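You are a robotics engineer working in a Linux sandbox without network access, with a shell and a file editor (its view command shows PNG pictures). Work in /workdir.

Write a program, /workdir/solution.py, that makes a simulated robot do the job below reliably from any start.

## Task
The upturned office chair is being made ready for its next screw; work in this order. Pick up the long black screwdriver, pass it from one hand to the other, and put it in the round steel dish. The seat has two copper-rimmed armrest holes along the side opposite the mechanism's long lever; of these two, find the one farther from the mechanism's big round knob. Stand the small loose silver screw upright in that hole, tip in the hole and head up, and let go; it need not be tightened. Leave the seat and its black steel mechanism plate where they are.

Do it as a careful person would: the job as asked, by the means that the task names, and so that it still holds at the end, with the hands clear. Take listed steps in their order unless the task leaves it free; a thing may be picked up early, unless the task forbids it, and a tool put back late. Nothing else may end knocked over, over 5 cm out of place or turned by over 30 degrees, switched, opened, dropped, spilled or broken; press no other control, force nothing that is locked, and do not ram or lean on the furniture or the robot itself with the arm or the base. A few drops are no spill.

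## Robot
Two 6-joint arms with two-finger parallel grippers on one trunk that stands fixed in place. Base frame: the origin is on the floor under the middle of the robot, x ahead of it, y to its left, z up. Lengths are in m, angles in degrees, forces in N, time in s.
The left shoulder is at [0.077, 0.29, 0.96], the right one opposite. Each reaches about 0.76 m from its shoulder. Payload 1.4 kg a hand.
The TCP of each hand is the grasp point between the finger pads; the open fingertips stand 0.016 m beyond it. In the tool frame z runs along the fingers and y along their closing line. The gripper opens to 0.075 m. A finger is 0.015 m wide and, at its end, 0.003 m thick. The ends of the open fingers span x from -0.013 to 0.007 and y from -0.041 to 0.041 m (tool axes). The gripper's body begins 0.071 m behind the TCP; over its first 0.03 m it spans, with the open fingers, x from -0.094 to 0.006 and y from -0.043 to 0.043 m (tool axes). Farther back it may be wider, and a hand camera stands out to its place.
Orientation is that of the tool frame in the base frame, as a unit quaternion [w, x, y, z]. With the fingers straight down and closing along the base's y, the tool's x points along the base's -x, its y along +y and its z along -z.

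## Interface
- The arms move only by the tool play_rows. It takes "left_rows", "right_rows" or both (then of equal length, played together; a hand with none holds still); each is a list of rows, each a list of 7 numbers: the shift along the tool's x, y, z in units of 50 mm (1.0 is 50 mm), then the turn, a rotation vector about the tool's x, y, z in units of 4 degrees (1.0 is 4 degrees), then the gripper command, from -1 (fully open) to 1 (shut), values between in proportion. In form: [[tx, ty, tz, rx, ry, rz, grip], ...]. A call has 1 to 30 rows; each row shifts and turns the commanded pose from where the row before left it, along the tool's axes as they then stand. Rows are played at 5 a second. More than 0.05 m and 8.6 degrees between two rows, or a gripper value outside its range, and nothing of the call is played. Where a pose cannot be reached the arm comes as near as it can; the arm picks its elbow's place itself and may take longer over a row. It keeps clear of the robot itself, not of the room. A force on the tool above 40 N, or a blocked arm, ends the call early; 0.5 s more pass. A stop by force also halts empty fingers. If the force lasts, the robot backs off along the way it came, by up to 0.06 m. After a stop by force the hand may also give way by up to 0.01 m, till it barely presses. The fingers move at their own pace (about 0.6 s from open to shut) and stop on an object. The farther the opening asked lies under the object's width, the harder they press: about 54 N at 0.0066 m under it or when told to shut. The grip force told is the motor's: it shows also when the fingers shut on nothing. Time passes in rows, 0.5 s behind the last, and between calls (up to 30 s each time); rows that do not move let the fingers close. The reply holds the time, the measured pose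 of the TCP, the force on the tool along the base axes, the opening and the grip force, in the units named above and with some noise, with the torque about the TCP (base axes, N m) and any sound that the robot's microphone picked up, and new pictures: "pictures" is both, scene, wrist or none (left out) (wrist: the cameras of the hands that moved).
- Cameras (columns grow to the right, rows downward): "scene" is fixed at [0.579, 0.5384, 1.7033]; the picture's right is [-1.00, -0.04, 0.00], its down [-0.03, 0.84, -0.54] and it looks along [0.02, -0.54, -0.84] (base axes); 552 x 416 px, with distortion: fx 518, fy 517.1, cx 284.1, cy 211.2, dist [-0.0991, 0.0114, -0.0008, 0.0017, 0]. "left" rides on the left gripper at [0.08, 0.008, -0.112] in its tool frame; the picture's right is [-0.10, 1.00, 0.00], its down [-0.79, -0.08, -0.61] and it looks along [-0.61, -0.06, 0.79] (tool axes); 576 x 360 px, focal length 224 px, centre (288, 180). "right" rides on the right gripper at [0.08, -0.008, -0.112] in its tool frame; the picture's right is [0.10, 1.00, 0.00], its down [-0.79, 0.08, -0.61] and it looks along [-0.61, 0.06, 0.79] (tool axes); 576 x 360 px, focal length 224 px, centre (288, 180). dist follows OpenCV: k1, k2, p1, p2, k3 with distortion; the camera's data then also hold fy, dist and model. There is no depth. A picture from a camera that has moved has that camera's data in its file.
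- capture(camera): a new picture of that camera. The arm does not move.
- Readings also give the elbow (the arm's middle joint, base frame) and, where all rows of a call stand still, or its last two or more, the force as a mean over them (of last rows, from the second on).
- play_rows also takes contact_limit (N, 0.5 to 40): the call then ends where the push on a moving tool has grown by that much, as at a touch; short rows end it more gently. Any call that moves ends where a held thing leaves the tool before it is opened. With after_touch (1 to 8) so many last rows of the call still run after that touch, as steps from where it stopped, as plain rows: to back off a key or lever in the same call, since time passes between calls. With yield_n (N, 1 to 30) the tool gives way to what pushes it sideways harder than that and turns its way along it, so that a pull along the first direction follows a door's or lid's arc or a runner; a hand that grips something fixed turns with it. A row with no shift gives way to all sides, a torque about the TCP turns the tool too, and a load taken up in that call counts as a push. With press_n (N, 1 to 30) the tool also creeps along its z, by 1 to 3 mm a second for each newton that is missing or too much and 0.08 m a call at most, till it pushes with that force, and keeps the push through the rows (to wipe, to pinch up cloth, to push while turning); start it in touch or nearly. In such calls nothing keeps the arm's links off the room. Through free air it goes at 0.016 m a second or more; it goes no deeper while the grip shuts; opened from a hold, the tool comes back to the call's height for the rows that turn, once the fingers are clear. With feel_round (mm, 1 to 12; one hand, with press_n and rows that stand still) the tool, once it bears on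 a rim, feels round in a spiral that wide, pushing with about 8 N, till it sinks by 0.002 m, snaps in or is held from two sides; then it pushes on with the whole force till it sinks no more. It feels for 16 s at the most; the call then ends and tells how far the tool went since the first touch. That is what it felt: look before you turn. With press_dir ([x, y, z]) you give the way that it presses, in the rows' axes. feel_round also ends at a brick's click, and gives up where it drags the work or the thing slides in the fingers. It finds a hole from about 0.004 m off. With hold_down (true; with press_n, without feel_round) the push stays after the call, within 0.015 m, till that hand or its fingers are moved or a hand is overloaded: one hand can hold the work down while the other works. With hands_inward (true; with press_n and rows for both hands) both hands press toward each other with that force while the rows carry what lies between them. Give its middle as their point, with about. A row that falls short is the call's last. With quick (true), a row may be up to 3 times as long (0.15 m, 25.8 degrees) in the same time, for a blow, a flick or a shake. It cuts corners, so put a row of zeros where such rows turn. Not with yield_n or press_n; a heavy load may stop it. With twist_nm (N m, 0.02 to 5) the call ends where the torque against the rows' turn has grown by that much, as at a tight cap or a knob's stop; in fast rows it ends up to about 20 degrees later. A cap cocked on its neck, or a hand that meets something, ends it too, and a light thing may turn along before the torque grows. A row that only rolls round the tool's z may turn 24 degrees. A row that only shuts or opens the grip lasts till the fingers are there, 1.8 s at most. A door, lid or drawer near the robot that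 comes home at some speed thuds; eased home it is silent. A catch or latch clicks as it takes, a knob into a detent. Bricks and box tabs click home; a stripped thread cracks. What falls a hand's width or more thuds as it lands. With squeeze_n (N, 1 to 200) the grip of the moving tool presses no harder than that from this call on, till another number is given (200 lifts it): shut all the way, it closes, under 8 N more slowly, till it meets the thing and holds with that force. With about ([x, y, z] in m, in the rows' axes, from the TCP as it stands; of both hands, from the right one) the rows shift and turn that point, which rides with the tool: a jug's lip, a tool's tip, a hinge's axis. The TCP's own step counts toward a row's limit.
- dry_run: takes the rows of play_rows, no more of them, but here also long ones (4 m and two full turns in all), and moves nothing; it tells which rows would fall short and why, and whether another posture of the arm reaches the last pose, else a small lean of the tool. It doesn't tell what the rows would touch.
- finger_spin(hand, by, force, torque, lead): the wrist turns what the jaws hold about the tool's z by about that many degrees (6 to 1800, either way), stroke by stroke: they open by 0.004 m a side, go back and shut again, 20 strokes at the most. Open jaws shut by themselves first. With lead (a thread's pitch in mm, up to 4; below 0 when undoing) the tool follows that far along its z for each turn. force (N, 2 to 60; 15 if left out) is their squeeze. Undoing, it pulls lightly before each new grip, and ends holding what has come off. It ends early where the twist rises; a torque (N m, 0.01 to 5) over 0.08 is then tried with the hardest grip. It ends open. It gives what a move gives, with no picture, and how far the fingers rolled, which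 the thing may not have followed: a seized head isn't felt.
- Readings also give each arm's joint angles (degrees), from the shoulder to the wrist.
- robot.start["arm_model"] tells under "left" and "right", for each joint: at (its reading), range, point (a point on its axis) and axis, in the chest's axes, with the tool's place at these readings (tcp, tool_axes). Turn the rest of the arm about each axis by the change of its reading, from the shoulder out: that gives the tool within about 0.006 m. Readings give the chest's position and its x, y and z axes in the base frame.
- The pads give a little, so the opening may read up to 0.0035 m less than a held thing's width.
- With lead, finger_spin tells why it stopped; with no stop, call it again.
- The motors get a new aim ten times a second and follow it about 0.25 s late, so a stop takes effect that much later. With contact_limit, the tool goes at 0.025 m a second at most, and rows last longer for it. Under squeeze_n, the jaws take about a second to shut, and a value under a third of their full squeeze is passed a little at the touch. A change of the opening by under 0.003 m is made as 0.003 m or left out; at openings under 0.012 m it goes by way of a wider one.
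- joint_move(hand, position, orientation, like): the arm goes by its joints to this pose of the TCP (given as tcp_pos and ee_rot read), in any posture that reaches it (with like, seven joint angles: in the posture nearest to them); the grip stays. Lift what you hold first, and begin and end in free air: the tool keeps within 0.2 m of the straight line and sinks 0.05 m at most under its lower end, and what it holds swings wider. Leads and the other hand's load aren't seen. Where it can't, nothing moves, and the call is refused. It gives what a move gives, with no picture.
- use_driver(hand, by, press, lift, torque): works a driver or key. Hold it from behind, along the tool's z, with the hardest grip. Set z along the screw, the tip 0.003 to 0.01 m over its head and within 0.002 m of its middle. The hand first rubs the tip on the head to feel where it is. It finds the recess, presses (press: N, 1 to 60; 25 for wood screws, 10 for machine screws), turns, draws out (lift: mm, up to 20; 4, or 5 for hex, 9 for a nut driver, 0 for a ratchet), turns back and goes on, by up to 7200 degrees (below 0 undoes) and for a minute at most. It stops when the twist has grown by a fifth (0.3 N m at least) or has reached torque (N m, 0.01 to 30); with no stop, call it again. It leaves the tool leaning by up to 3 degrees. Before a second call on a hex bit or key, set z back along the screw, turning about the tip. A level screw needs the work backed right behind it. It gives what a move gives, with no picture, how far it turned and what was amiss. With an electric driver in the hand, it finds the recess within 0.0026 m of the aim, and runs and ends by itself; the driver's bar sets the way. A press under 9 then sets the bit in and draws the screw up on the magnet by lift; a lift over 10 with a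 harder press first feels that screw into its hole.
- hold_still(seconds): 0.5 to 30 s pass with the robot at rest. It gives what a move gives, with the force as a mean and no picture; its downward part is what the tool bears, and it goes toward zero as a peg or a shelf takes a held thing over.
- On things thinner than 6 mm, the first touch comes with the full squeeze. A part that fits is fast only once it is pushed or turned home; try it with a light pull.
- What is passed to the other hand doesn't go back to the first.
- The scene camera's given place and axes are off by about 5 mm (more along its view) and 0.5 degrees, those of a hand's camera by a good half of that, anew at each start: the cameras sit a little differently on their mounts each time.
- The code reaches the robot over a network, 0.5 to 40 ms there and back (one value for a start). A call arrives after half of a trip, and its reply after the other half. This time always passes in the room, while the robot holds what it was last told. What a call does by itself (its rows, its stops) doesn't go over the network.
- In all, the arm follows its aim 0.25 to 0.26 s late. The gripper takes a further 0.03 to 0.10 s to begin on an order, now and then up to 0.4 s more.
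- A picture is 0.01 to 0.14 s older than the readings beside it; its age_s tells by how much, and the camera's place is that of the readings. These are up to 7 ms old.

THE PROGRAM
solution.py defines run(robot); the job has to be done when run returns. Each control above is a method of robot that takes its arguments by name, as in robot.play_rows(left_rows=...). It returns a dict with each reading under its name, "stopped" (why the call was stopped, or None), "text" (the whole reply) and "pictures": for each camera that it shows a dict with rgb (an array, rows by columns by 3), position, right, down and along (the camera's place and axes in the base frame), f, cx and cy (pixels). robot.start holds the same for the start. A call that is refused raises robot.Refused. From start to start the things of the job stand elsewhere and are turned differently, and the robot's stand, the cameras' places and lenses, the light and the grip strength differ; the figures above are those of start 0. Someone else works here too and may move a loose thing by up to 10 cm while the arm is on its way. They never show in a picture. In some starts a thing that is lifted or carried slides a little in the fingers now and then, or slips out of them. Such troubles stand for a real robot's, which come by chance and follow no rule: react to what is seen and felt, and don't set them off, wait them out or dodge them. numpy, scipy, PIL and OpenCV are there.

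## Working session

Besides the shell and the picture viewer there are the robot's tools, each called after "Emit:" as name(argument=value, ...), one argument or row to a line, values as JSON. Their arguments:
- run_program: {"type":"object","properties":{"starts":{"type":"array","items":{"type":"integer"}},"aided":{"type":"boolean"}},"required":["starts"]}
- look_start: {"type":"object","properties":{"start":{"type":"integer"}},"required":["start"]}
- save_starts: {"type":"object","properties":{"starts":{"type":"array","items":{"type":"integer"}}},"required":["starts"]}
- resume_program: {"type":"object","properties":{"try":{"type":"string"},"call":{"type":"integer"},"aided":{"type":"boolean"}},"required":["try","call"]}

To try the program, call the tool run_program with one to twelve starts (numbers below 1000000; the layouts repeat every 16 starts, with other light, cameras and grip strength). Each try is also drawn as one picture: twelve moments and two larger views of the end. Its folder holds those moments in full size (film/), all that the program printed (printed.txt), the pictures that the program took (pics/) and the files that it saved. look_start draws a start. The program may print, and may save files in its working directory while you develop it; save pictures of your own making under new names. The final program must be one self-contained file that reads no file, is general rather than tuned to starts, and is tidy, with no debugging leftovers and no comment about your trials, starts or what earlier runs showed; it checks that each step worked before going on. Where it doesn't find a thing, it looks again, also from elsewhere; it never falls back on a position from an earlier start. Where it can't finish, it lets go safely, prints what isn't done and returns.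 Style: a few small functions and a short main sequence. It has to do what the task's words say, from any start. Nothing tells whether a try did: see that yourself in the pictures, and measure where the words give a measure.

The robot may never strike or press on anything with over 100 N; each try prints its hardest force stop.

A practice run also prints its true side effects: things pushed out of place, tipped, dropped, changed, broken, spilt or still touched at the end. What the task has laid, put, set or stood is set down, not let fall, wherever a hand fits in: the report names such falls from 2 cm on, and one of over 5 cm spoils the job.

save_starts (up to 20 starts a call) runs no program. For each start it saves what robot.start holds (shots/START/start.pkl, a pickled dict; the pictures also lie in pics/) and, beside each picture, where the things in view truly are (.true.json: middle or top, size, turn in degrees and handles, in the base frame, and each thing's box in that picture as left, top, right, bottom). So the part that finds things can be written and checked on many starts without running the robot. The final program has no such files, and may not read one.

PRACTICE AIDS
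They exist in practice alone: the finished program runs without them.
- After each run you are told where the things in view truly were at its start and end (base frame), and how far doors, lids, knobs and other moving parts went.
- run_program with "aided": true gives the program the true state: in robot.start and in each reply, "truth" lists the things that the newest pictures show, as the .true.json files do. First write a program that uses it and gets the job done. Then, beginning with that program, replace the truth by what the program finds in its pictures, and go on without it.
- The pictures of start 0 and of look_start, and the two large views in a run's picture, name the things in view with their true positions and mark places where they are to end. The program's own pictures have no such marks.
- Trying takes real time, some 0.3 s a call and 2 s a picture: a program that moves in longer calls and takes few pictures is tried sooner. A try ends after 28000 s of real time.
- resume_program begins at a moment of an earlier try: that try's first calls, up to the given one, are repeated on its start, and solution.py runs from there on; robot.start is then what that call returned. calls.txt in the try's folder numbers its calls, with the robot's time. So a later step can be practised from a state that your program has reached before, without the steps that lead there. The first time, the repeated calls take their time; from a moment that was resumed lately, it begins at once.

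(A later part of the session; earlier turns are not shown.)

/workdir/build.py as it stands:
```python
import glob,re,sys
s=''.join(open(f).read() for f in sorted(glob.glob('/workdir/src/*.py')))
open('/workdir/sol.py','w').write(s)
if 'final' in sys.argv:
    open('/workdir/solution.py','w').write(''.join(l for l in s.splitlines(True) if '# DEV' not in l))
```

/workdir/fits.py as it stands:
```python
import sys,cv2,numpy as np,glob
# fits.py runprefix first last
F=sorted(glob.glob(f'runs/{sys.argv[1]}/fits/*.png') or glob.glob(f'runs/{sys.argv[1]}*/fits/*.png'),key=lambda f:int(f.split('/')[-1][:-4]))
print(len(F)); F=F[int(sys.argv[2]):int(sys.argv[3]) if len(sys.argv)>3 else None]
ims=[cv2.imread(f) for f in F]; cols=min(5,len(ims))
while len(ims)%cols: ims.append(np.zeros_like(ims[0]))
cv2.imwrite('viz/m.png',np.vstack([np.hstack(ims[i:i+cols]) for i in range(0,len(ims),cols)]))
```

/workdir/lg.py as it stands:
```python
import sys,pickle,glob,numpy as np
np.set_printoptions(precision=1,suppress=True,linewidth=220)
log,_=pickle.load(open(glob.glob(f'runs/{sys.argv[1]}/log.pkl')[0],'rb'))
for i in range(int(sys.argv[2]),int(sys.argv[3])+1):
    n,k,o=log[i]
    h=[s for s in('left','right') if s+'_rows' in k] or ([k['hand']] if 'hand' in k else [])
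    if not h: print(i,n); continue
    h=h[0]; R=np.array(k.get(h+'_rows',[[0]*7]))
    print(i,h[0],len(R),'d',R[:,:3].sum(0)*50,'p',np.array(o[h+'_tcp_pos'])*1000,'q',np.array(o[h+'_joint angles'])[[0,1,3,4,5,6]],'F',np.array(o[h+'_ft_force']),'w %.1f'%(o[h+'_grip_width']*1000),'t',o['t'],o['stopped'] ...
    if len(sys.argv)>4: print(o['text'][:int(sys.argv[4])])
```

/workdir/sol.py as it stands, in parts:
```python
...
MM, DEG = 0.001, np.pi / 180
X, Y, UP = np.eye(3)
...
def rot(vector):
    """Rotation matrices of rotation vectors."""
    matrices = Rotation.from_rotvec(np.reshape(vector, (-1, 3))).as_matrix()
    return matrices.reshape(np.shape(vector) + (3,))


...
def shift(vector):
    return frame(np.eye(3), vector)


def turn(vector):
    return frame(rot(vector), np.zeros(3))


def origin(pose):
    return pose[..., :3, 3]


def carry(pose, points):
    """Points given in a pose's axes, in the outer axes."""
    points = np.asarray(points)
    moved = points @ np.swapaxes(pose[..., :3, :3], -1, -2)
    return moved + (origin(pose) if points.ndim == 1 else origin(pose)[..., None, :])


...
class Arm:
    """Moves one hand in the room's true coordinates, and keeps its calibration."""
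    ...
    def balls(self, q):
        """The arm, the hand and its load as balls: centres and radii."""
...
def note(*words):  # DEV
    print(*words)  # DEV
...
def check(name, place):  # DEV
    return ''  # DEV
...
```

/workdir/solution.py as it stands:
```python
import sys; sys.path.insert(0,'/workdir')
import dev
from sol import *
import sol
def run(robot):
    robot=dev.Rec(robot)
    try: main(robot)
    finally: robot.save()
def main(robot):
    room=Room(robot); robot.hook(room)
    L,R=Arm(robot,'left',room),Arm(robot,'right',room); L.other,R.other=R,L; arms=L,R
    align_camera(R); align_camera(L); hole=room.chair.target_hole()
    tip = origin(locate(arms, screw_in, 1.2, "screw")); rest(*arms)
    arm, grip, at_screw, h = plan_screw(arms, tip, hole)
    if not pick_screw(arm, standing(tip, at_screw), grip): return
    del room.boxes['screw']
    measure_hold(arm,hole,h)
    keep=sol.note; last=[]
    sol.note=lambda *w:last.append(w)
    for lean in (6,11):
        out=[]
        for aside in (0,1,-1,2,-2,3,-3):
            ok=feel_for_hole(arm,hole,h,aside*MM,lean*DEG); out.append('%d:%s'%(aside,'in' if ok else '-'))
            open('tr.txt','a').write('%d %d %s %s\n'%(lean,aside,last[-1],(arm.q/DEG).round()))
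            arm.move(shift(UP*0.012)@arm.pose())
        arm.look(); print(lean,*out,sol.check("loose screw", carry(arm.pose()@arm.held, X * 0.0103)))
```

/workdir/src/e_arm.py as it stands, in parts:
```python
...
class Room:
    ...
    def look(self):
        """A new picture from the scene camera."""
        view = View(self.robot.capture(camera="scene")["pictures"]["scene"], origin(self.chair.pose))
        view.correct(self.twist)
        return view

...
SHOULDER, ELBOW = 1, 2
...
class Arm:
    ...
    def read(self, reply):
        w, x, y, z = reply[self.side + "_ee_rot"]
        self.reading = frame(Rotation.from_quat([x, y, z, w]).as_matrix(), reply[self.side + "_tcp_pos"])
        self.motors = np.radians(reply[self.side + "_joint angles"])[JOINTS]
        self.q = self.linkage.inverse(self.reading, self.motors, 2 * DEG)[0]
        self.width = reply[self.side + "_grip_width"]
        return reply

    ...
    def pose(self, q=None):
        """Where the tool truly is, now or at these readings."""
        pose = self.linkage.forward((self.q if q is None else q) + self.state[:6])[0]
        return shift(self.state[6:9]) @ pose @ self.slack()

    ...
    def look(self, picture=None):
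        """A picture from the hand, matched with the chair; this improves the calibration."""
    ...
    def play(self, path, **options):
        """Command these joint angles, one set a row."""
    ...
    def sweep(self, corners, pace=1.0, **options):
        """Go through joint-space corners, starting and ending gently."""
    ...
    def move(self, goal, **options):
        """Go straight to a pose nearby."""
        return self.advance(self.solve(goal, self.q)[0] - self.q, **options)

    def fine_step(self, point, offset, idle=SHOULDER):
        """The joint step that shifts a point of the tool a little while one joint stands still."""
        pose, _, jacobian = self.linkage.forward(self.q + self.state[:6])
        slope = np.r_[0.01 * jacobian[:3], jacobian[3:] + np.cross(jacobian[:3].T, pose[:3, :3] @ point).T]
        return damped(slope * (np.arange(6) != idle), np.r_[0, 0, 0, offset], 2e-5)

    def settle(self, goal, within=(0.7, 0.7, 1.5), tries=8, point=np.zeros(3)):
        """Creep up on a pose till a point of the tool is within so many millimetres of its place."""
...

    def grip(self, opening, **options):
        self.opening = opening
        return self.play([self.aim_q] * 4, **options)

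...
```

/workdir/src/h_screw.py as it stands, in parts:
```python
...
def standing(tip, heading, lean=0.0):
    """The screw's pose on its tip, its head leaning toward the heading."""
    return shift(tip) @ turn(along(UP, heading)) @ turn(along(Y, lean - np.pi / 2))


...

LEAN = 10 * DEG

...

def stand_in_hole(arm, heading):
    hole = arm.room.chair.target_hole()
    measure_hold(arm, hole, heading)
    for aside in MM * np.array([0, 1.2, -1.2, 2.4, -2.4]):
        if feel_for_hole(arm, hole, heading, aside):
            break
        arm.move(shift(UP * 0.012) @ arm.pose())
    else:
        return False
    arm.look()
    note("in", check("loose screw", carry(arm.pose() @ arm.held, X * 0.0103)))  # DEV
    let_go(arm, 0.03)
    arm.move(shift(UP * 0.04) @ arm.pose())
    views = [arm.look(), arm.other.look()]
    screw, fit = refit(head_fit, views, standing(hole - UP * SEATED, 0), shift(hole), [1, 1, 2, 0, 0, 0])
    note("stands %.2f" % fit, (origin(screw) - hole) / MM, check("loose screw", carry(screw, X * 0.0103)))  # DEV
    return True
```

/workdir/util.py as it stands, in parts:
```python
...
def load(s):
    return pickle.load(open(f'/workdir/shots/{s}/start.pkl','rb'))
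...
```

View /workdir/viz/m.png

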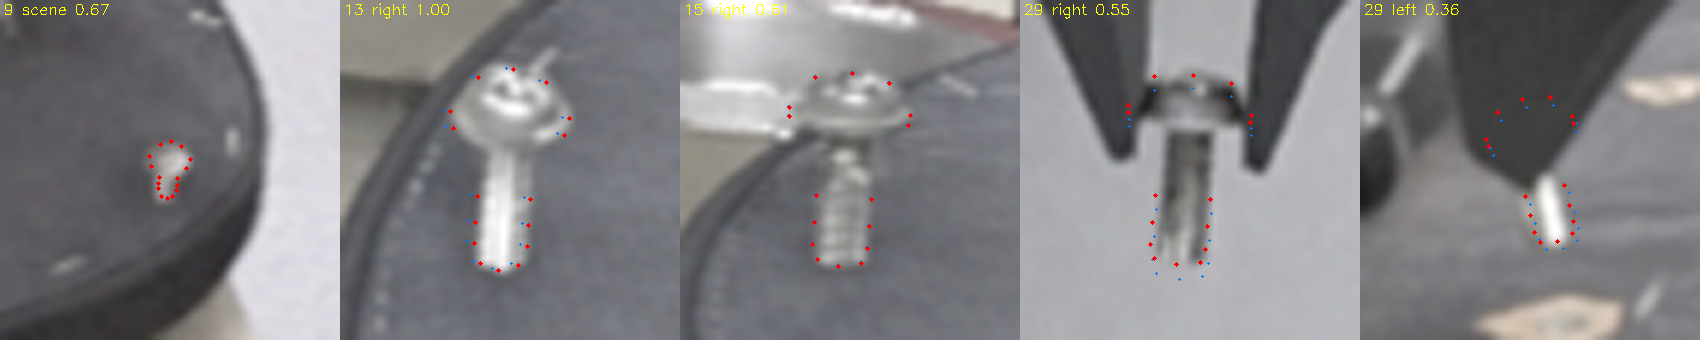

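```bash
cd /workdir; python3 lg.py 018_start14 30 88 | cut -c1-140 | sed 's/ w 11.6//; s/ r 3 d/ d/'
```

```text
30 d [  1.6   1.4 -10.3] p [ 541.7 -133.9  855. ] q [20.1 32.4 99.4  6.8 92.9 -1.3] F [ 2.7  0.5 -0.8] t 65.8 
31 d [6.2 0.6 4.7] p [ 541.7 -134.1  853.4] q [20.  32.5 99.8  6.2 92.8 -1.3] F [-3.2 -1.   0.4] t 66.9 
32 d [ 5.  -0.6  6.1] p [ 541.9 -134.2  849.5] q [20.  33.  99.9  5.8 92.8 -1.3] F [-2.9 -1.4  1.4] t 68.0 
33 d [1.3 0.4 1.5] p [ 542.  -134.   848.3] q [20.  33.1 99.9  5.7 92.8 -1.3] F [-3.8 -1.2  0.7] t 69.2 
34 d [1.3 0.3 1.5] p [ 542.  -133.8  847.4] q [20.  33.3 99.9  5.6 92.8 -1.3] F [-1.8 -1.   2.6] t 70.3 
35 d [1.3 0.2 1.5] p [ 542.4 -133.9  847.2] q [20.  33.3 99.9  5.4 92.8 -1.3] F [-4.  -0.8  2.3] t 71.4 
36 d [1.3 0.3 1.5] p [ 542.4 -133.6  847.1] q [20.1 33.3 99.9  5.4 92.8 -1.3] F [-4.1 -1.5  3.1] t 72.5 
37 d [1.3 0.2 1.5] p [ 542.7 -133.4  847. ] q [20.  33.4 99.9  5.4 92.8 -1.3] F [-4.4 -1.8  4.4] t 73.7 
38 d [-0.7  0.1  0.6] p [ 542.7 -133.3  847. ] q [20.1 33.4 99.9  5.4 92.8 -1.3] F [-4.4 -2.2  4.7] t 74.8 
39 d [-0.7  0.   0.6] p [ 543.5 -133.4  847.1] q [20.1 33.5 99.7  5.3 92.8 -1.3] F [-6.2 -3.1  4. ] t 75.9 
40 d [-0.7  0.2  0.6] p [ 546.1 -132.2  847.2] q [20.  33.7 99.7  4.4 92.8 -1.3] F [-4.4 -1.5  5.4] t 77.0 
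41 d [-0.7  0.   0.6] p [ 546.3 -131.9  847. ] q [20.1 33.8 99.6  4.4 92.8 -1.3] F [-6.  -1.5  4.3] t 78.1 
42 d [-0.7 -0.1  0.6] p [ 548.8 -131.1  846.8] q [20.1 34.  99.6  3.6 92.8 -1.3] F [-4.7 -1.   4.3] t 79.2 
43 d [-0.7 -0.   0.6] p [ 548.9 -131.1  846.8] q [20.1 34.  99.6  3.6 92.8 -1.3] F [-4.7 -1.8  3. ] t 80.4 
44 d [-0.7 -0.   0.6] p [ 550.2 -130.6  847. ] q [20.1 34.1 99.7  3.  92.8 -1.3] F [-2.2 -1.3  3.4] t 81.5 
45 d [-0.7 -0.   0.6] p [ 550.3 -130.3  846.9] q [20.1 34.2 99.7  3.  92.8 -1.3] F [-4.1 -1.6  4.4] t 82.6 
46 d [-0.6 -0.1  0.6] p [ 552.2 -129.9  847. ] q [20.1 34.3 99.7  2.4 92.8 -1.3] F [-2.4  0.1  3.6] t 83.8 
47 d [-0.6 -0.   0.6] p [ 552.2 -129.9  846.9] q [20.1 34.3 99.7  2.4 92.8 -1.3] F [-2.7 -1.1  3.3] t 84.9 
48 d [-0.6 -0.   0.6] p [ 554.1 -129.3  846.9] q [20.  34.5 99.7  1.7 92.8 -1.3] F [-2.  -0.6  4.5] t 86.0 
49 r 4 d [-24.9  -2.2 -17.5] p [ 553.1 -130.7  851.5] q [20.  34.  99.   3.4 92.8 -1.3] F [ 0.3  0.7 -2.7] t 87.3 
50 d [15.2  4.1 -9.2] p [ 542.2 -132.6  855.5] q [20.1 32.5 99.1  7.1 92.7 -1.3] F [ 4.7  1.6 -2. ] t 88.4 
51 d [ 5.5 -1.   5.5] p [ 539.6 -133.9  851. ] q [ 20.1  32.6 100.    6.4  92.7  -1.3] F [ 2.7  1.8 -0.3] t 89.5 
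52 d [ 7.  -0.1  6.5] p [ 539.9 -134.1  848.9] q [ 20.1  32.9 100.    6.2  92.7  -1.3] F [-1.2 -0.3  2.1] t 90.7 
53 d [1.3 0.4 1.5] p [ 540.6 -133.4  847.5] q [ 20.1  33.1 100.    5.9  92.7  -1.3] F [-0.2 -0.4  1.7] t 91.8 
54 d [1.3 0.3 1.5] p [ 540.7 -133.1  847.1] q [20.1 33.2 99.9  5.9 92.7 -1.3] F [-3.4 -2.2  2.2] t 92.9 
55 d [1.3 0.2 1.5] p [ 540.8 -133.1  847. ] q [20.1 33.2 99.9  5.9 92.7 -1.3] F [-3.9 -2.3  3.4] t 94.0 
56 d [1.3 0.2 1.5] p [ 540.8 -133.   846.9] q [20.1 33.2 99.9  5.8 92.7 -1.3] F [-3.5 -2.1  2.9] t 95.2 
57 d [1.3 0.1 1.5] p [ 540.9 -132.9  846.8] q [20.1 33.3 99.9  5.8 92.7 -1.3] F [-4.5 -1.3  5.6] t 96.3 
58 d [-0.7  0.   0.6] p [ 541.3 -133.   846.8] q [20.1 33.3 99.9  5.7 92.7 -1.3] F [-5.8 -2.6  4. ] t 97.4 
59 d [-0.7  0.1  0.6] p [ 542.6 -132.4  846.8] q [20.2 33.5 99.6  5.7 92.7 -1.3] F [-5.7 -1.9  4.2] t 98.5 
60 d [-0.7  0.   0.6] p [ 544.5 -131.5  846.5] q [20.2 33.7 99.8  4.7 92.8 -1.3] F [-4.9 -1.8  3.8] t 99.6 
61 d [-0.7 -0.   0.6] p [ 545.5 -131.6  846.6] q [20.1 33.7 99.8  4.4 92.7 -1.3] F [-3.3 -1.4  4.2] t 100.8 
62 d [-0.7  0.1  0.6] p [ 545.5 -131.1  846.5] q [20.2 33.8 99.8  4.4 92.8 -1.3] F [-5.  -2.   4.2] t 101.9 
63 d [-0.7 -0.1  0.6] p [ 545.7 -131.1  846.5] q [20.2 33.8 99.8  4.3 92.7 -1.3] F [-4.6 -1.8  3.5] t 103.0 
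64 d [-0.7 -0.   0.6] p [ 545.9 -131.   846.5] q [20.2 33.8 99.8  4.3 92.7 -1.3] F [-5.5 -2.2  4.2] t 104.1 
65 d [-0.7 -0.   0.6] p [ 548.8 -130.   842. ] q [20.2 34.7 99.8  2.8 92.7 -1.2] F [-1.2 -0.5  2.3] t 105.2 
66 r 4 d [-21.3  -0.8 -15.1] p [ 548.9 -129.5  847.8] q [20.2 34.2 99.1  4.3 92.7 -1.2] F [ 1.6 -0.2 -2.9] t 106.6 
67 d [ 9.5 -3.9 -3. ] p [ 541.3 -134.4  850.1] q [20.  34.2 96.1 11.3 92.9 -1.3] F [-1.4 -0.9 -2. ] t 107.7 
68 d [-1.3  0.5 -1.4] p [ 540.8 -134.6  851.4] q [20.  34.2 95.7 12.1 92.8 -1.3] F [-2.6 -0.7 -0.6] t 108.8 
69 d [7.7 1.7 7.2] p [ 540.7 -133.7  850.6] q [20.1 34.4 95.6 12.  92.6 -1.3] F [-3.4 -1.   0.5] t 109.9 
70 d [ 1.2 -0.4  1.6] p [ 540.3 -133.9  847.2] q [20.1 34.8 95.4 12.2 92.7 -1.3] F [-3.2 -1.8  0.7] t 111.0 
71 d [ 1.2 -0.4  1.6] p [ 540.5 -134.3  847. ] q [20.  34.9 95.4 12.1 92.7 -1.3] F [-4.7 -1.2  1.6] t 112.2 
72 d [ 1.2 -0.2  1.6] p [ 540.6 -134.2  847. ] q [20.  34.9 95.4 12.1 92.7 -1.3] F [-3.6 -1.5  2.9] t 113.3 
73 d [ 1.2 -0.2  1.6] p [ 540.8 -134.2  846.9] q [20.  35.  95.2 12.3 92.7 -1.3] F [-4.5 -1.7  2.1] t 114.4 
74 d [ 1.2 -0.2  1.6] p [ 541.2 -134.5  846.7] q [20.  35.  95.2 12.3 92.7 -1.4] F [-6.7 -1.3  3.7] t 115.5 
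75 d [ 1.2 -0.   1.6] p [ 542.  -134.1  846.6] q [20.  35.1 95.1 11.9 92.7 -1.4] F [-6.5 -1.9  3.7] t 116.7 
76 d [-0.7 -0.2  0.6] p [ 542.8 -134.   846.2] q [20.  35.3 95.  11.9 92.7 -1.4] F [-6.2 -1.3  3.6] t 117.8 
77 d [-0.7 -0.1  0.6] p [ 545.  -133.3  846.2] q [20.  35.5 94.9 11.4 92.7 -1.4] F [-3.  -1.2  3.5] t 118.9 
78 d [-0.7 -0.1  0.6] p [ 547.3 -132.6  846.2] q [20.  35.7 94.8 10.8 92.7 -1.4] F [-3.2 -0.5  3.4] t 120.0 
79 d [-0.7 -0.1  0.6] p [ 547.5 -132.9  846.2] q [19.9 35.7 94.8 10.8 92.7 -1.4] F [-4.5 -1.   2.4] t 121.1 
80 d [-0.7  0.1  0.6] p [ 548.  -132.5  845.8] q [19.9 35.9 94.6 10.8 92.7 -1.4] F [-5.7 -1.1  3.3] t 122.3 
81 d [-0.7 -0.   0.6] p [ 549.9 -131.9  845.6] q [19.9 36.  94.9  9.8 92.7 -1.4] F [-3.3 -1.3  2.9] t 123.4 
82 d [-0.7  0.   0.6] p [ 550.3 -131.8  845.4] q [19.9 36.  94.8  9.8 92.7 -1.4] F [-6.2 -1.3  2.2] t 124.5 
83 d [0.4 0.1 1. ] p [ 551.3 -131.1  844.6] q [19.9 36.2 94.7  9.5 92.7 -1.4] F [-5.6 -2.3  2.9] t 125.6 
84 d [ 0.4 -0.   1. ] p [ 551.4 -131.1  844.6] q [19.9 36.2 94.7  9.5 92.7 -1.4] F [-4.3 -0.9  4. ] t 126.7 
85 d [ 0.4 -0.   1. ] p [ 553.8 -130.4  842.9] q [19.9 36.7 94.5  8.8 92.7 -1.4] F [-2.6 -1.1  2. ] t 127.9 
86 r 4 d [-23.4  -0.8 -17.5] p [ 553.4 -130.8  848.3] q [19.9 36.3 93.5 10.8 92.5 -1.4] F [ 1.5  1.7 -2. ] t 129.2 
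87 d [ 10.8   4.4 -10.5] p [ 539.4 -132.7  851.9] q [20.3 32.7 99.4  7.2 93.  -1.1] F [ 5.2  2.4 -0.9] t 130.3 
88 d [11.5 -0.6 10.7] p [ 540.1 -133.8  848.2] q [20.2 33.2 99.4  6.9 92.9 -1.1] F [-2.1 -1.   1.5] t 131.4 
```

```bash
cd /workdir; python3 - <<'E'
import pickle
log,_=pickle.load(open('runs/018_start14/log.pkl','rb'))
for i,(n,k,o) in enumerate(log):
    if o.get('pictures') and i>20:
        for t in o.get('truth') or []:
            if 'loose' in t['name'] or 'knobless-end armrest' in t['name'] and 'leverless' in t['name']: print(i,t)
log,_=pickle.load(open('runs/013_start1/log.pkl','rb'))
for t in [o for n,k,o in log if o.get('pictures')][-1]['truth']:
    if 'loose' in t['name'] or 'armrest' in t['name']: print(t)
E
```

```text
23 {'name': 'loose screw', 'centre': [0.545, -0.127, 0.88], 'size': [0.013, 0.013, 0.021], 'yaw': -102.0, 'tilt': 24, 'foot_top_z': [0.867, 0.894]}
23 {'name': 'leverless-side knobless-end armrest nut', 'centre': [0.549, -0.132, 0.819], 'size': [0.008, 0.01, 0.002], 'yaw': -90.0, 'tilt': 0, 'foot_top_z': [0.818, 0.82]}
25 {'name': 'loose screw', 'centre': [0.551, -0.127, 0.861], 'size': [0.013, 0.013, 0.021], 'yaw': -104.0, 'tilt': 9, 'foot_top_z': [0.849, 0.872]}
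25 {'name': 'leverless-side knobless-end armrest nut', 'centre': [0.549, -0.132, 0.819], 'size': [0.008, 0.01, 0.002], 'yaw': -90.0, 'tilt': 0, 'foot_top_z': [0.818, 0.82]}
28 {'name': 'loose screw', 'centre': [0.553, -0.132, 0.843], 'size': [0.013, 0.013, 0.021], 'yaw': -105.0, 'tilt': 9, 'foot_top_z': [0.831, 0.854]}
28 {'name': 'leverless-side knobless-end armrest nut', 'centre': [0.549, -0.132, 0.819], 'size': [0.008, 0.01, 0.002], 'yaw': -90.0, 'tilt': 0, 'foot_top_z': [0.818, 0.82]}
29 {'name': 'loose screw', 'centre': [0.553, -0.132, 0.843], 'size': [0.013, 0.013, 0.021], 'yaw': -105.0, 'tilt': 9, 'foot_top_z': [0.831, 0.854]}
29 {'name': 'leverless-side knobless-end armrest nut', 'centre': [0.549, -0.132, 0.819], 'size': [0.008, 0.01, 0.002], 'yaw': -90.0, 'tilt': 0, 'foot_top_z': [0.818, 0.82]}
214 {'name': 'loose screw', 'centre': [0.562, -0.132, 0.842], 'size': [0.013, 0.013, 0.021], 'yaw': -97.0, 'tilt': 65, 'foot_top_z': [0.829, 0.855]}
214 {'name': 'leverless-side knobless-end armrest nut', 'centre': [0.549, -0.132, 0.819], 'size': [0.008, 0.01, 0.002], 'yaw': -90.0, 'tilt': 0, 'foot_top_z': [0.818, 0.82]}
407 {'name': 'loose screw', 'centre': [0.551, -0.133, 0.833], 'size': [0.013, 0.013, 0.021], 'yaw': -90.0, 'tilt': 73, 'foot_top_z': [0.821, 0.845]}
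407 {'name': 'leverless-side knobless-end armrest nut', 'centre': [0.549, -0.132, 0.819], 'size': [0.008, 0.01, 0.002], 'yaw': -90.0, 'tilt': 0, 'foot_top_z': [0.818, 0.82]}
{'name': 'loose screw', 'centre': [0.599, -0.132, 0.826], 'size': [0.013, 0.013, 0.021], 'yaw': 113.0, 'tilt': 0, 'foot_top_z': [0.815, 0.836]}
```

```bash
cd /workdir; python3 - <<'E'
p='src/e_arm.py'; s=open(p).read()
s=s.replace('''    def grip(self, opening''','''    def relax(self):
        """Stop pushing on whatever the hand touches."""
        self.play([self.q] * 2)
        self.trail = np.zeros(6)

    def grip(self, opening''')
open(p,'w').write(s)
p='src/h_screw.py'; s=open(p).read()
old=s[s.index('LEAN = 10'):s.index('def stand_in_hole')]
new='''LEAN = 0


def feel_for_hole(arm, hole, heading, beyond, lean=12 * DEG, press=0.006, way=1):
    bearing, tip = arm.bearing(hole), origin(arm.held)
    axes = rot(UP * bearing)
    trace = []  # DEV

    def where():
        return (carry(arm.pose(), tip) - hole) @ axes

    def push(across, down):
        arm.sweep([arm.aim_q + arm.fine_step(tip, axes @ [0, across, -down], ELBOW)])
        trace.append(np.round(where() / MM, 1).tolist())  # DEV

    start = shift(hole + axes @ [beyond, -0.007 * way, 0.005]) @ turn(-axes @ X * lean * way) @ standing(np.zeros(3), heading)
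    arm.settle(start @ inv(arm.held), (0.8, 1.5, 2), 8, tip)
    trace.append(np.round(where() / MM, 1).tolist())  # DEV
    aim = where()[2]
    stalled = 0
    for _ in range(20):
        before = where()[2]
        push(0, 0.002)
        stalled = stalled + 1 if where()[2] < 0.001 and before - where()[2] < 0.0005 else 0
        if stalled * 0.002 >= press:
            break
    rim = where()[2]
    trace.append("|")  # DEV
    for _ in range(14):
        _, across, height = where()
        if height < rim - 0.003:
            note("in", str(trace).replace(" ", ""))  # DEV
            return True
        if across * way > 0.004:
            break
        push(0, 0.0015) if height < rim - 0.0012 else push(1.3 * MM * way, 0)
    note("missed", str(trace).replace(" ", ""))  # DEV
    return False


'''
s=s.replace(old,new); open(p,'w').write(s)
s=open('solution.py').read()
s=s[:s.index('    for lean in')]+'''    for lean in (12,0):
        out=[]
        for aside in (0,1,-1,2,-2,-0.5,0.5,-1.5):
            ok=feel_for_hole(arm,hole,h,aside*MM,lean*DEG); out.append('%.1f:%s'%(aside,'in' if ok else '-'))
            open('tr.txt','a').write('%d %.1f %s %s\\n'%(lean,aside,last[-1],(arm.q/DEG).round()))
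            arm.relax(); arm.move(shift(UP*0.012)@arm.pose())
        arm.settle(standing(hole+UP*0.012,h)@inv(arm.held))
        arm.look(); print(lean,*out,sol.check("loose screw", carry(arm.pose()@arm.held, X * 0.0103)))
'''
open('solution.py','w').write(s)
E
python3 build.py
```

```text
(no output)
```

Emit:
run_program(
  starts=[14],
  aided=true,
)

```text
start 14: the program crashed; ended at 112 s after 74 calls; force stops 0; side effects: screw is still touched; picture: runs/019_start14/film.png
truly, at the start (base frame, m): black screwdriver middle [0.601, -0.18, 0.831], turned -84.0 degrees; screw dish middle [0.725, 0.13, 0.772], turned -90.0 degrees; loose screw middle [0.562, -0.013, 0.83], turned -94.0 degrees; chair seat middle [0.743, -0.23, 0.788], turned -90.0 degrees; chair mechanism middle [0.736, -0.219, 0.84], turned -90.0 degrees
truly, at the end (base frame, m): black screwdriver middle [0.601, -0.18, 0.831], turned -84.0 degrees; screw dish middle [0.725, 0.13, 0.772], turned -90.0 degrees; loose screw middle [0.547, -0.145, 0.837], turned -107.0 degrees; leverless-side knobless-end armrest nut middle [0.549, -0.132, 0.819], turned -90.0 degrees; chair seat middle [0.743, -0.23, 0.788], turned -90.0 degrees; chair mechanism middle [0.736, -0.219, 0.84], turned -90.0 degrees; leverless-side knobless-end plate screw middle [0.661, -0.114, 0.824], turned 90.0 degrees; leverless-side knob-end plate screw middle [0.661, -0.324, 0.824], turned 90.0 degrees; tilt housing middle [0.735, -0.238, 0.877], turned to -0.0 degrees (shut 0.0, open 12.0); tilt tension knob middle [0.733, -0.297, 0.912], turned to 720.0 degrees (shut 0.0, open 1800.0); tilt lock middle [0.786, -0.212, 0.852], slid to 0.0 (shut 0.0, open 0.012); lever-side knobless-end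 plate screw middle [0.811, -0.114, 0.818], turned -91.0 degrees; gas lift middle [0.733, -0.211, 1.113], slid to 0.07 (shut 0.0, open 0.1); star base middle [0.733, -0.211, 1.192], turned to 40.0 degrees (shut 0.0, open 360.0); castor socket middle [0.67, 0.131, 1.229], turned to -0.0 degrees (shut 0.0, open 360.0); height lever middle [0.957, -0.238, 0.852], turned to -0.0 degrees (shut 0.0, open 7.0)
truly, parts that move: tilt tension knob turns from 0 (shut) to 1800 (open) degrees: 720 at the start, 720 to 720 on the way, 720 at the end; tilt housing turns from 0 (shut) to 12 (open) degrees: -0 at the start, -0 to -0 on the way, -0 at the end; gas lift slides from 0 (shut) to 100 (open) mm: 70 at the start, 70 to 70 on the way, 70 at the end; tilt lock slides from 0 (shut) to 12 (open) mm: 0 at the start, 0 to 0 on the way, 0 at the end; star base turns from 0 (shut) to 360 (open) degrees: 40 at the start, 40 to 40 on the way, 40 at the end; castor socket turns from 0 (shut) to 360 (open) degrees: -0 at the start, -0 to -0 on the way, -0 at the end; height lever turns from 0 (shut) to 7 (open) degrees: -0 at the start, -0 to -0 on the way, -0 at the end
right mount [-0.1 -2.6 -0.1] [0.98, 0.95]
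left mount [ 2.2 -0.2 -3.4] [0.99, 0.97]
[9] screw 2.62 [0.99, 0.95, 0.67] [11, 8] err [-0.6 -1.   0.3] tilt 0
[11] left merit -0.00 tilt 48 [-33.1 -42.4]
[11] right merit -0.00 tilt 48 [29.3 18.3]
[13] refit 1.00 4 err [-0.3 -1.2  0.3] tilt 0
[15] refit 0.61 4 err [-0.1 -1.5  0.5] tilt 0
[20] at [17.4  0.4 -0.1] elbow 88
[22] gripped 0.0116 [ 9.5  0.  20.5]
[31] held 6 5 8 err [-1.7 -0.2 -0.4] tilt 5
[31] held 0.46 err [ 0.2  0.1 -1.3] tilt 5 [ 8.4 -0.8 22.9] [-0.  -3.   2.7]
Traceback (most recent call last):
  File "solution.py", line 7, in run
    try: main(robot)
         ~~~~^^^^^^^
  File "solution.py", line 25, in main
    arm.relax(); arm.move(shift(UP*0.012)@arm.pose())
    ~~~~~~~~~^^
  File "/workdir/sol.py", line 754, in relax
    self.play([self.q] * 2)
    ~~~~~~~~~^^^^^^^^^^^^^^
  File "/workdir/sol.py", line 690, in play
    reply = self.read(self.robot.play_rows(**{self.side + "_rows": rows[first:first + 30]}, **options))
                      ~~~~~~~~~~~~~~~~~~~~^^^^^^^^^^^^^^^^^^^^^^^^^^^^^^^^^^^^^^^^^^^^^^^^^^^^^^^^^^^^
  File "/workdir/dev.py", line 9, in call
    o=f(**k); s.log.append((n,k,o)); s.last=o
Refused: row 1 steps farther than a row can; nothing moved
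```

```bash
cd /workdir; cat runs/019_start14/tr.txt | sed 's/\],\[/ /g' | cut -c1-420
```

```text
12 0.0 ('missed', "[[-7.5,-11.7,4.5 -7.5,-11.5,4.5 -7.5,-11.5,4.5 -7.5,-11.5,4.6 -7.4,-11.5,4.7 -7.4,-11.5,4.8 -7.3,-11.4,4.8 -7.3,-11.4,4.9 -7.2,-11.4,5.0 -7.3,-11.6,5.0 -7.2,-11.5,5.0 -7.2,-11.5,5.1 -7.2,-11.5,5.2 -7.2,-11.4,5.3 -7.1,-11.4,5.3 -7.1,-11.4,5.4 -7.0,-11.3,5.5 -7.0,-11.3,5.5 -6.9,-11.2,5.5 -6.9,-11.2,5.5 -6.8,-11.2,5.6],'|',[-6.8,-11.0,5.7 -6.8,-10.9,5.8 -6.8,-10.9,5.8 -6.8,-10.9,5.9 -6.8,-10.9,5.9 -6.
```

```bash
cd /workdir; python3 lg.py 019_start14 14 44 | cut -c1-150 | sed 's/ r 3 d/ d/'; python3 fits.py 019_start14 5; grep -n "" runs/019_start14/calls.txt | tail -2
```

```text
14 r 4 d [34.1  1.  28.1] p [556.  -10.5 866.1] q [30.8 40.8 86.8  3.9 91.7 -0.9] F [0.4 0.  1.4] w 35.0 t 40.0 
15 r 1 d [ 0.  0. -0.] p [556.  -10.5 866. ] q [30.8 40.8 86.8  3.9 91.7 -0.9] F [0.4 0.4 1.3] w 35.0 t 40.7 
16 d [14.8 -1.9 11.3] p [555.2 -12.3 846.3] q [30.7 42.5 88.6  0.6 91.5 -1.1] F [-0.1  1.   2.6] w 35.0 t 41.9 
17 d [-11.7  -1.1  -5.3] p [555.  -13.  847.1] q [30.6 42.5 88.2  1.3 91.4 -1.1] F [-3.8 -2.  -0.3] w 35.0 t 43.0 
18 d [-1.8  0.  -0. ] p [557.5 -11.5 850.8] q [30.6 42.5 87.5  1.6 91.4 -1.1] F [-3.8 -0.5  0.3] w 35.0 t 44.1 
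19 d [ 4.3 -0.   0.3] p [557.5 -11.8 850.4] q [30.6 42.5 87.7  1.4 91.4 -1.1] F [1.3 1.4 0.6] w 35.0 t 45.2 
20 d [ 3.   0.7 -0.2] p [556.  -12.4 849.3] q [30.6 42.5 87.7  1.8 91.5 -1.1] F [2.  0.9 1.1] w 35.0 t 46.4 
21 r 4 d [-0.  0.  0.] p [555.  -13.2 847.6] q [30.6 42.5 88.   1.7 91.3 -1.2] F [2.6 0.9 0.4] w 12.2 t 49.3 
22 r 4 d [-0.  0.  0.] p [554.8 -13.  847.4] q [30.6 42.4 88.1  1.5 91.3 -1.2] F [1.4 2.1 1.1] w 11.6 t 50.6 
23 r 4 d [-37.9  -0.8 -30.1] p [555.2 -12.6 883.7] q [30.6 39.2 84.8  8.  91.2 -1.2] F [ 1.5  0.6 -0.8] w 11.6 t 51.9 
24 r 8 d [  35.5 -100.5  -61.1] p [ 532.5 -130.5  889.7] q [ 20.6  23.9 130.1 -45.4  92.3  -1. ] F [ 3.9  1.6 -1.1] w 11.6 t 54.3 
25 r 1 d [0. 0. 0.] p [ 532.5 -130.5  889.7] q [ 20.6  23.9 130.1 -45.4  92.4  -1. ] F [ 3.3  1.2 -2.1] w 11.6 t 55.0 
26 r 7 d [21.3 -1.4 20. ] p [ 541.6 -130.5  872.5] q [ 19.9  28.  105.9  -1.7  91.4  -0.7] F [-5.4 -1.7  1. ] w 11.6 t 57.0 
27 r 1 d [ 0. -0.  0.] p [ 541.7 -130.6  872.6] q [ 19.9  28.  105.9  -1.7  91.4  -0.7] F [-4.8 -2.1  1.2] w 11.6 t 57.7 
28 d [17.1 -3.4 13.8] p [ 545.  -132.9  855.2] q [ 19.6  30.4 106.5  -4.6  91.6  -0.7] F [0.2 0.3 1.8] w 11.6 t 58.8 
29 l 26 d [-118.9 -516.2  278.6] p [522.9 -87.5 912.3] q [ 34.5  43.9  73.8  11.3  65.  -19.4] F [-5.3  3.7 -0.9] w 75.1 t 64.9 
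30 l 1 d [0. 0. 0.] p [522.9 -87.5 912.3] q [ 34.5  43.9  73.8  11.3  65.  -19.4] F [-5.5  3.1 -0.4] w 75.1 t 65.7 
31 r 1 d [ 0.  0. -0.] p [ 544.7 -133.2  854.3] q [ 19.6  30.5 106.6  -4.7  91.6  -0.7] F [0.  0.1 2.6] w 11.6 t 66.4 
32 r 4 d [ 3.7 -0.8  2. ] p [ 544.2 -134.   853.6] q [ 19.7  30.5 106.7  -4.7  92.   -1. ] F [ 0.9 -0.2  2.5] w 11.6 t 67.4 
33 r 4 d [ 0.7 -1.5 -3.8] p [ 544.1 -134.1  853.5] q [ 19.6  30.5 106.7  -4.7  92.   -1. ] F [-0.4 -0.2  1.4] w 11.6 t 68.3 
34 r 4 d [-0.9 -2.5 -7.7] p [ 544.1 -134.1  853.4] q [ 19.6  30.5 106.7  -4.7  92.   -1. ] F [ 0.1 -0.1  2.5] w 11.6 t 69.3 
35 r 4 d [ -2.3  -4.4 -11.5] p [ 544.  -134.1  853.4] q [ 19.6  30.5 106.7  -4.7  92.   -1. ] F [0.3 0.4 0.9] w 11.6 t 70.2 
36 r 4 d [ -3.3  -7.  -15.1] p [ 544.  -134.1  853.3] q [ 19.6  30.5 106.7  -4.7  92.   -1. ] F [0.8 0.4 3.4] w 11.6 t 70.9 
37 r 4 d [ -3.7 -10.3 -18.4] p [ 543.9 -134.1  853.2] q [ 19.6  30.5 106.8  -4.7  92.   -1. ] F [0.1 0.1 2. ] w 11.6 t 71.6 
38 r 4 d [ -3.5 -14.  -21.3] p [ 542.4 -140.2  851.1] q [ 19.9  30.5 106.8  -3.8  94.2  -2.7] F [ 0.9 -0.7 -0.1] w 11.6 t 72.6 
39 r 4 d [ -6.4 -12.2 -20.2] p [ 538.3 -144.2  851.1] q [ 20.4  30.1 106.8  -2.2  96.2  -3.7] F [ 1.3 -0.2 -2.7] w 11.6 t 73.5 
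40 d [-0.3  1.9  0.7] p [ 538.3 -144.1  851.1] q [ 20.4  30.1 106.8  -2.2  96.2  -3.7] F [ 1.8 -0.3 -1.6] w 11.6 t 74.6 
41 d [-0.3  1.9  0.7] p [ 538.3 -144.1  851.1] q [ 20.4  30.1 106.8  -2.2  96.2  -3.7] F [ 0.6 -0.5 -2.2] w 11.6 t 75.7 
42 d [-0.3  2.   0.7] p [ 538.3 -144.1  851.2] q [ 20.4  30.1 106.8  -2.2  96.2  -3.7] F [ 0.9  0.1 -1.6] w 11.6 t 76.8 
43 d [-0.3  2.   0.7] p [ 538.4 -144.   851.3] q [ 20.4  30.1 106.8  -2.2  96.2  -3.7] F [ 1.5 -0.4 -1.1] w 11.6 t 78.0 
44 d [-0.3  2.   0.7] p [ 538.4 -144.   851.4] q [ 20.4  30.1 106.8  -2.2  96.2  -3.7] F [ 1.9  0.6 -2. ] w 11.6 t 79.1 
10
72:72 110.5 s play_rows
73:73 111.6 s play_rows
```

View /workdir/runs/019_start14/film.png

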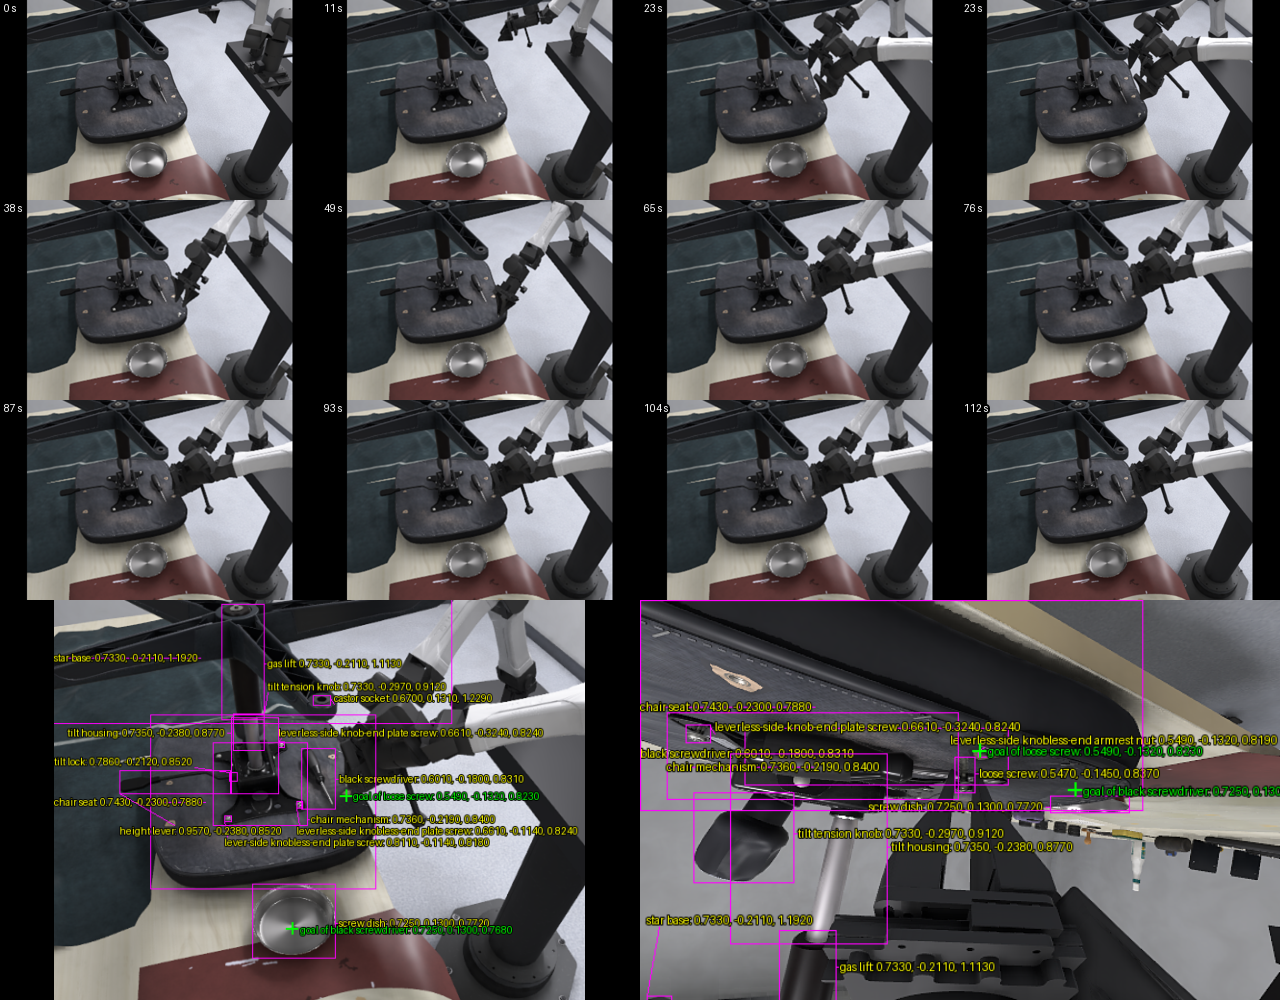

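```bash
cd /workdir; python3 - <<'E'
import pickle
log,_=pickle.load(open('runs/019_start14/log.pkl','rb'))
for i in (33,37,41): print(i,log[i][2]['text'][:500].split('left_tcp')[0]); 
print([k for k in log[33][2]])
print(log[33][2]['text'][-600:])
E
```

```text
33 t: 68.3

37 t: 71.6

41 t: 75.7

['stopped', 'text', 't', 'left_tcp_pos', 'left_ee_rot', 'left_ft_force', 'left_ft_torque', 'left_grip_width', 'left_grasp_force', 'left_joint angles', 'left_elbow', 'right_tcp_pos', 'right_ee_rot', 'right_ft_force', 'right_ft_torque', 'right_grip_width', 'right_grasp_force', 'right_joint angles', 'right_elbow', 'right hand out of reach, approached as far as the arm can', "right joints allow a turn about the tool's z of", 'chest position', 'chest axes', 'truth', 'pictures']
p_pos: [0.5441, -0.1341, 0.8535]
right_ee_rot: [0.399, -0.158, 0.902, 0.05]
right_ft_force: [-0.4, -0.2, 1.4]
right_ft_torque: [0.01, 0.04, 0.02]
right_grip_width: 0.0116
right_grasp_force: 48.3
right_joint angles: [19.6, 30.5, 0.0, 106.7, -4.7, 92.0, -1.0]
right_elbow: [0.2051, -0.2481, 1.1868]
right hand out of reach, approached as far as the arm can: row 2 (row 2: the arm would meet the other arm; short by 0.002 m and 5.0 degrees)
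right joints allow a turn about the tool's z of: [120.0, 0.0]
chest position: [-0.0, -0.0, 0.9599]
chest axes: [[1.0, 0.0, 0.0], [0.0, 1.0, 0.0], [0.0, 0.0, 1.0]]
```

```bash
cd /workdir; python3 - <<'E'
import pickle,glob
log,_=pickle.load(open('runs/019_start14/log.pkl','rb'))
for i in list(range(31,46))+[60,73]:
    print(i,[v for k,v in log[i][2].items() if 'reach' in k])
# other kinds of remarks in all logs
seen={}
for f in sorted(glob.glob('runs/*/log.pkl')):
    try: log,_=pickle.load(open(f,'rb'))
    except Exception as e: continue
    for n,k,o in log:
        for key,v in o.items():
            if not any(key.startswith(p) for p in ('left_','right_','chest')) and key not in ('text','t','truth','pictures','arm_model') and v is not None:
                import re
                kk=re.sub(r'[-0-9.]+','#',key+': '+str(v))[:170]
                seen.setdefault(kk,[0,f])[0]+=1
for k,v in seen.items(): print(v,k)
E
```

```text
31 []
32 ['row 2 (row 2: the arm would meet the other arm; short by 0.002 m and 5.0 degrees)']
33 ['row 2 (row 2: the arm would meet the other arm; short by 0.002 m and 5.0 degrees)']
34 ['row 2 (row 2: the arm would meet the other arm; short by 0.004 m and 5.0 degrees)']
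35 ['row 2 (row 2: the arm would meet the other arm; short by 0.006 m and 5.0 degrees)']
36 ['row 1 (row 1: the arm would meet the other arm; short by 0.004 m and 3.0 degrees)']
37 ['row 1 (row 1: the arm would meet the other arm; short by 0.005 m and 3.0 degrees)']
38 ['row 2 (row 2: the arm would meet the other arm; short by 0.013 m and 5.0 degrees)']
39 ['row 2 (row 2: the arm would meet the other arm; short by 0.011 m and 3.0 degrees)']
40 []
41 []
42 []
43 []
44 []
45 []
60 []
73 []
[2012, 'runs/007_start13/log.pkl'] right joints allow a turn about the tool's z of: [#, #]
[32, 'runs/007_start13/log.pkl'] taken: 
[263, 'runs/008_start13/log.pkl'] left joints allow a turn about the tool's z of: [#, #]
[1, 'runs/009_start2/log.pkl'] the right tool went since the first touch: [#, #, #]
[1, 'runs/013_start1/log.pkl'] stopped: stopped in row # (left hand): the arm was blocked; the commanded pose is now the measured one
[61, 'runs/013_start1/log.pkl'] stops so far: #
[1, 'runs/013_start1/log.pkl'] stopped in row # (left hand): the arm was blocked; the commanded pose is now the measured one
[4, 'runs/015_start0/log.pkl'] stopped: stopped in row # (right hand): the force on the tool passed its limit at # N (the readings are from after the stop); the commanded pose is now the measured one
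[83, 'runs/015_start0/log.pkl'] stops so far: #, the hardest at # N
[4, 'runs/015_start0/log.pkl'] stopped in row # (right hand): the force on the tool passed its limit at # N (the readings are from after the stop); the commanded pose is now the measured one
[16, 'runs/018_start14/log.pkl'] right hand out of reach, approached as far as the arm can: row # (row #: the arm would meet the other arm; short by # m and # degrees)
```

```bash
cd /workdir; cat > clr.py <<'E'
import sys,pickle,glob,numpy as np
from sol import *
np.set_printoptions(precision=0,suppress=True,linewidth=220)
log,_=pickle.load(open(glob.glob(f'runs/{sys.argv[1]}/log.pkl')[0],'rb'))
class R: start=log[0][2]
L,Rr=Arm(R,'left',None),Arm(R,'right',None)
last=None
for i,(n,k,o) in enumerate(log):
    if 'left_tcp_pos' not in o: continue
    L.read(o);Rr.read(o)
    a,ra=L.balls(L.q); b,rb=Rr.balls(Rr.q)
    d=norm(a[:,None]-b[None],axis=-1)-ra[:,None]-rb[None]
    short=any('reach' in key for key in o)
    if d.min()<0.05 and (short or last is None or abs(d.min()-last)>0.004): print(i,'%.0f'%(d.min()*1000),np.unravel_index(d.argmin(),d.shape),'SHORT' if short else ''); last=d.min()
E
python3 clr.py 019_start14; echo; python3 clr.py 018_start14 | head -30; for r in 013_start0 013_start3; do echo $r; python3 clr.py $r; done
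```

```text
29 18 (np.int64(0), np.int64(2)) 
32 18 (np.int64(0), np.int64(2)) SHORT
33 18 (np.int64(0), np.int64(2)) SHORT
34 18 (np.int64(0), np.int64(2)) SHORT
35 17 (np.int64(0), np.int64(2)) SHORT
36 17 (np.int64(0), np.int64(2)) SHORT
37 17 (np.int64(0), np.int64(2)) SHORT
38 17 (np.int64(0), np.int64(2)) SHORT
39 17 (np.int64(0), np.int64(2)) SHORT

27 17 (np.int64(0), np.int64(2)) 
45 13 (np.int64(0), np.int64(2)) 
107 8 (np.int64(0), np.int64(2)) 
109 17 (np.int64(0), np.int64(2)) 
125 13 (np.int64(0), np.int64(2)) 
151 9 (np.int64(0), np.int64(2)) 
169 21 (np.int64(0), np.int64(2)) 
177 16 (np.int64(0), np.int64(2)) 
215 8 (np.int64(0), np.int64(2)) 
245 7 (np.int64(0), np.int64(2)) SHORT
246 6 (np.int64(0), np.int64(2)) SHORT
247 7 (np.int64(0), np.int64(2)) SHORT
250 11 (np.int64(0), np.int64(2)) 
261 7 (np.int64(0), np.int64(2)) 
275 6 (np.int64(0), np.int64(2)) SHORT
276 11 (np.int64(0), np.int64(2)) 
300 11 (np.int64(0), np.int64(2)) SHORT
320 7 (np.int64(0), np.int64(2)) SHORT
322 13 (np.int64(0), np.int64(2)) 
342 11 (np.int64(0), np.int64(2)) SHORT
382 9 (np.int64(0), np.int64(2)) SHORT
386 14 (np.int64(0), np.int64(2)) 
395 10 (np.int64(0), np.int64(2)) 
013_start0
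60 40 (np.int64(2), np.int64(2)) 
013_start3
8 50 (np.int64(2), np.int64(2)) 
90 24 (np.int64(0), np.int64(2)) 
```

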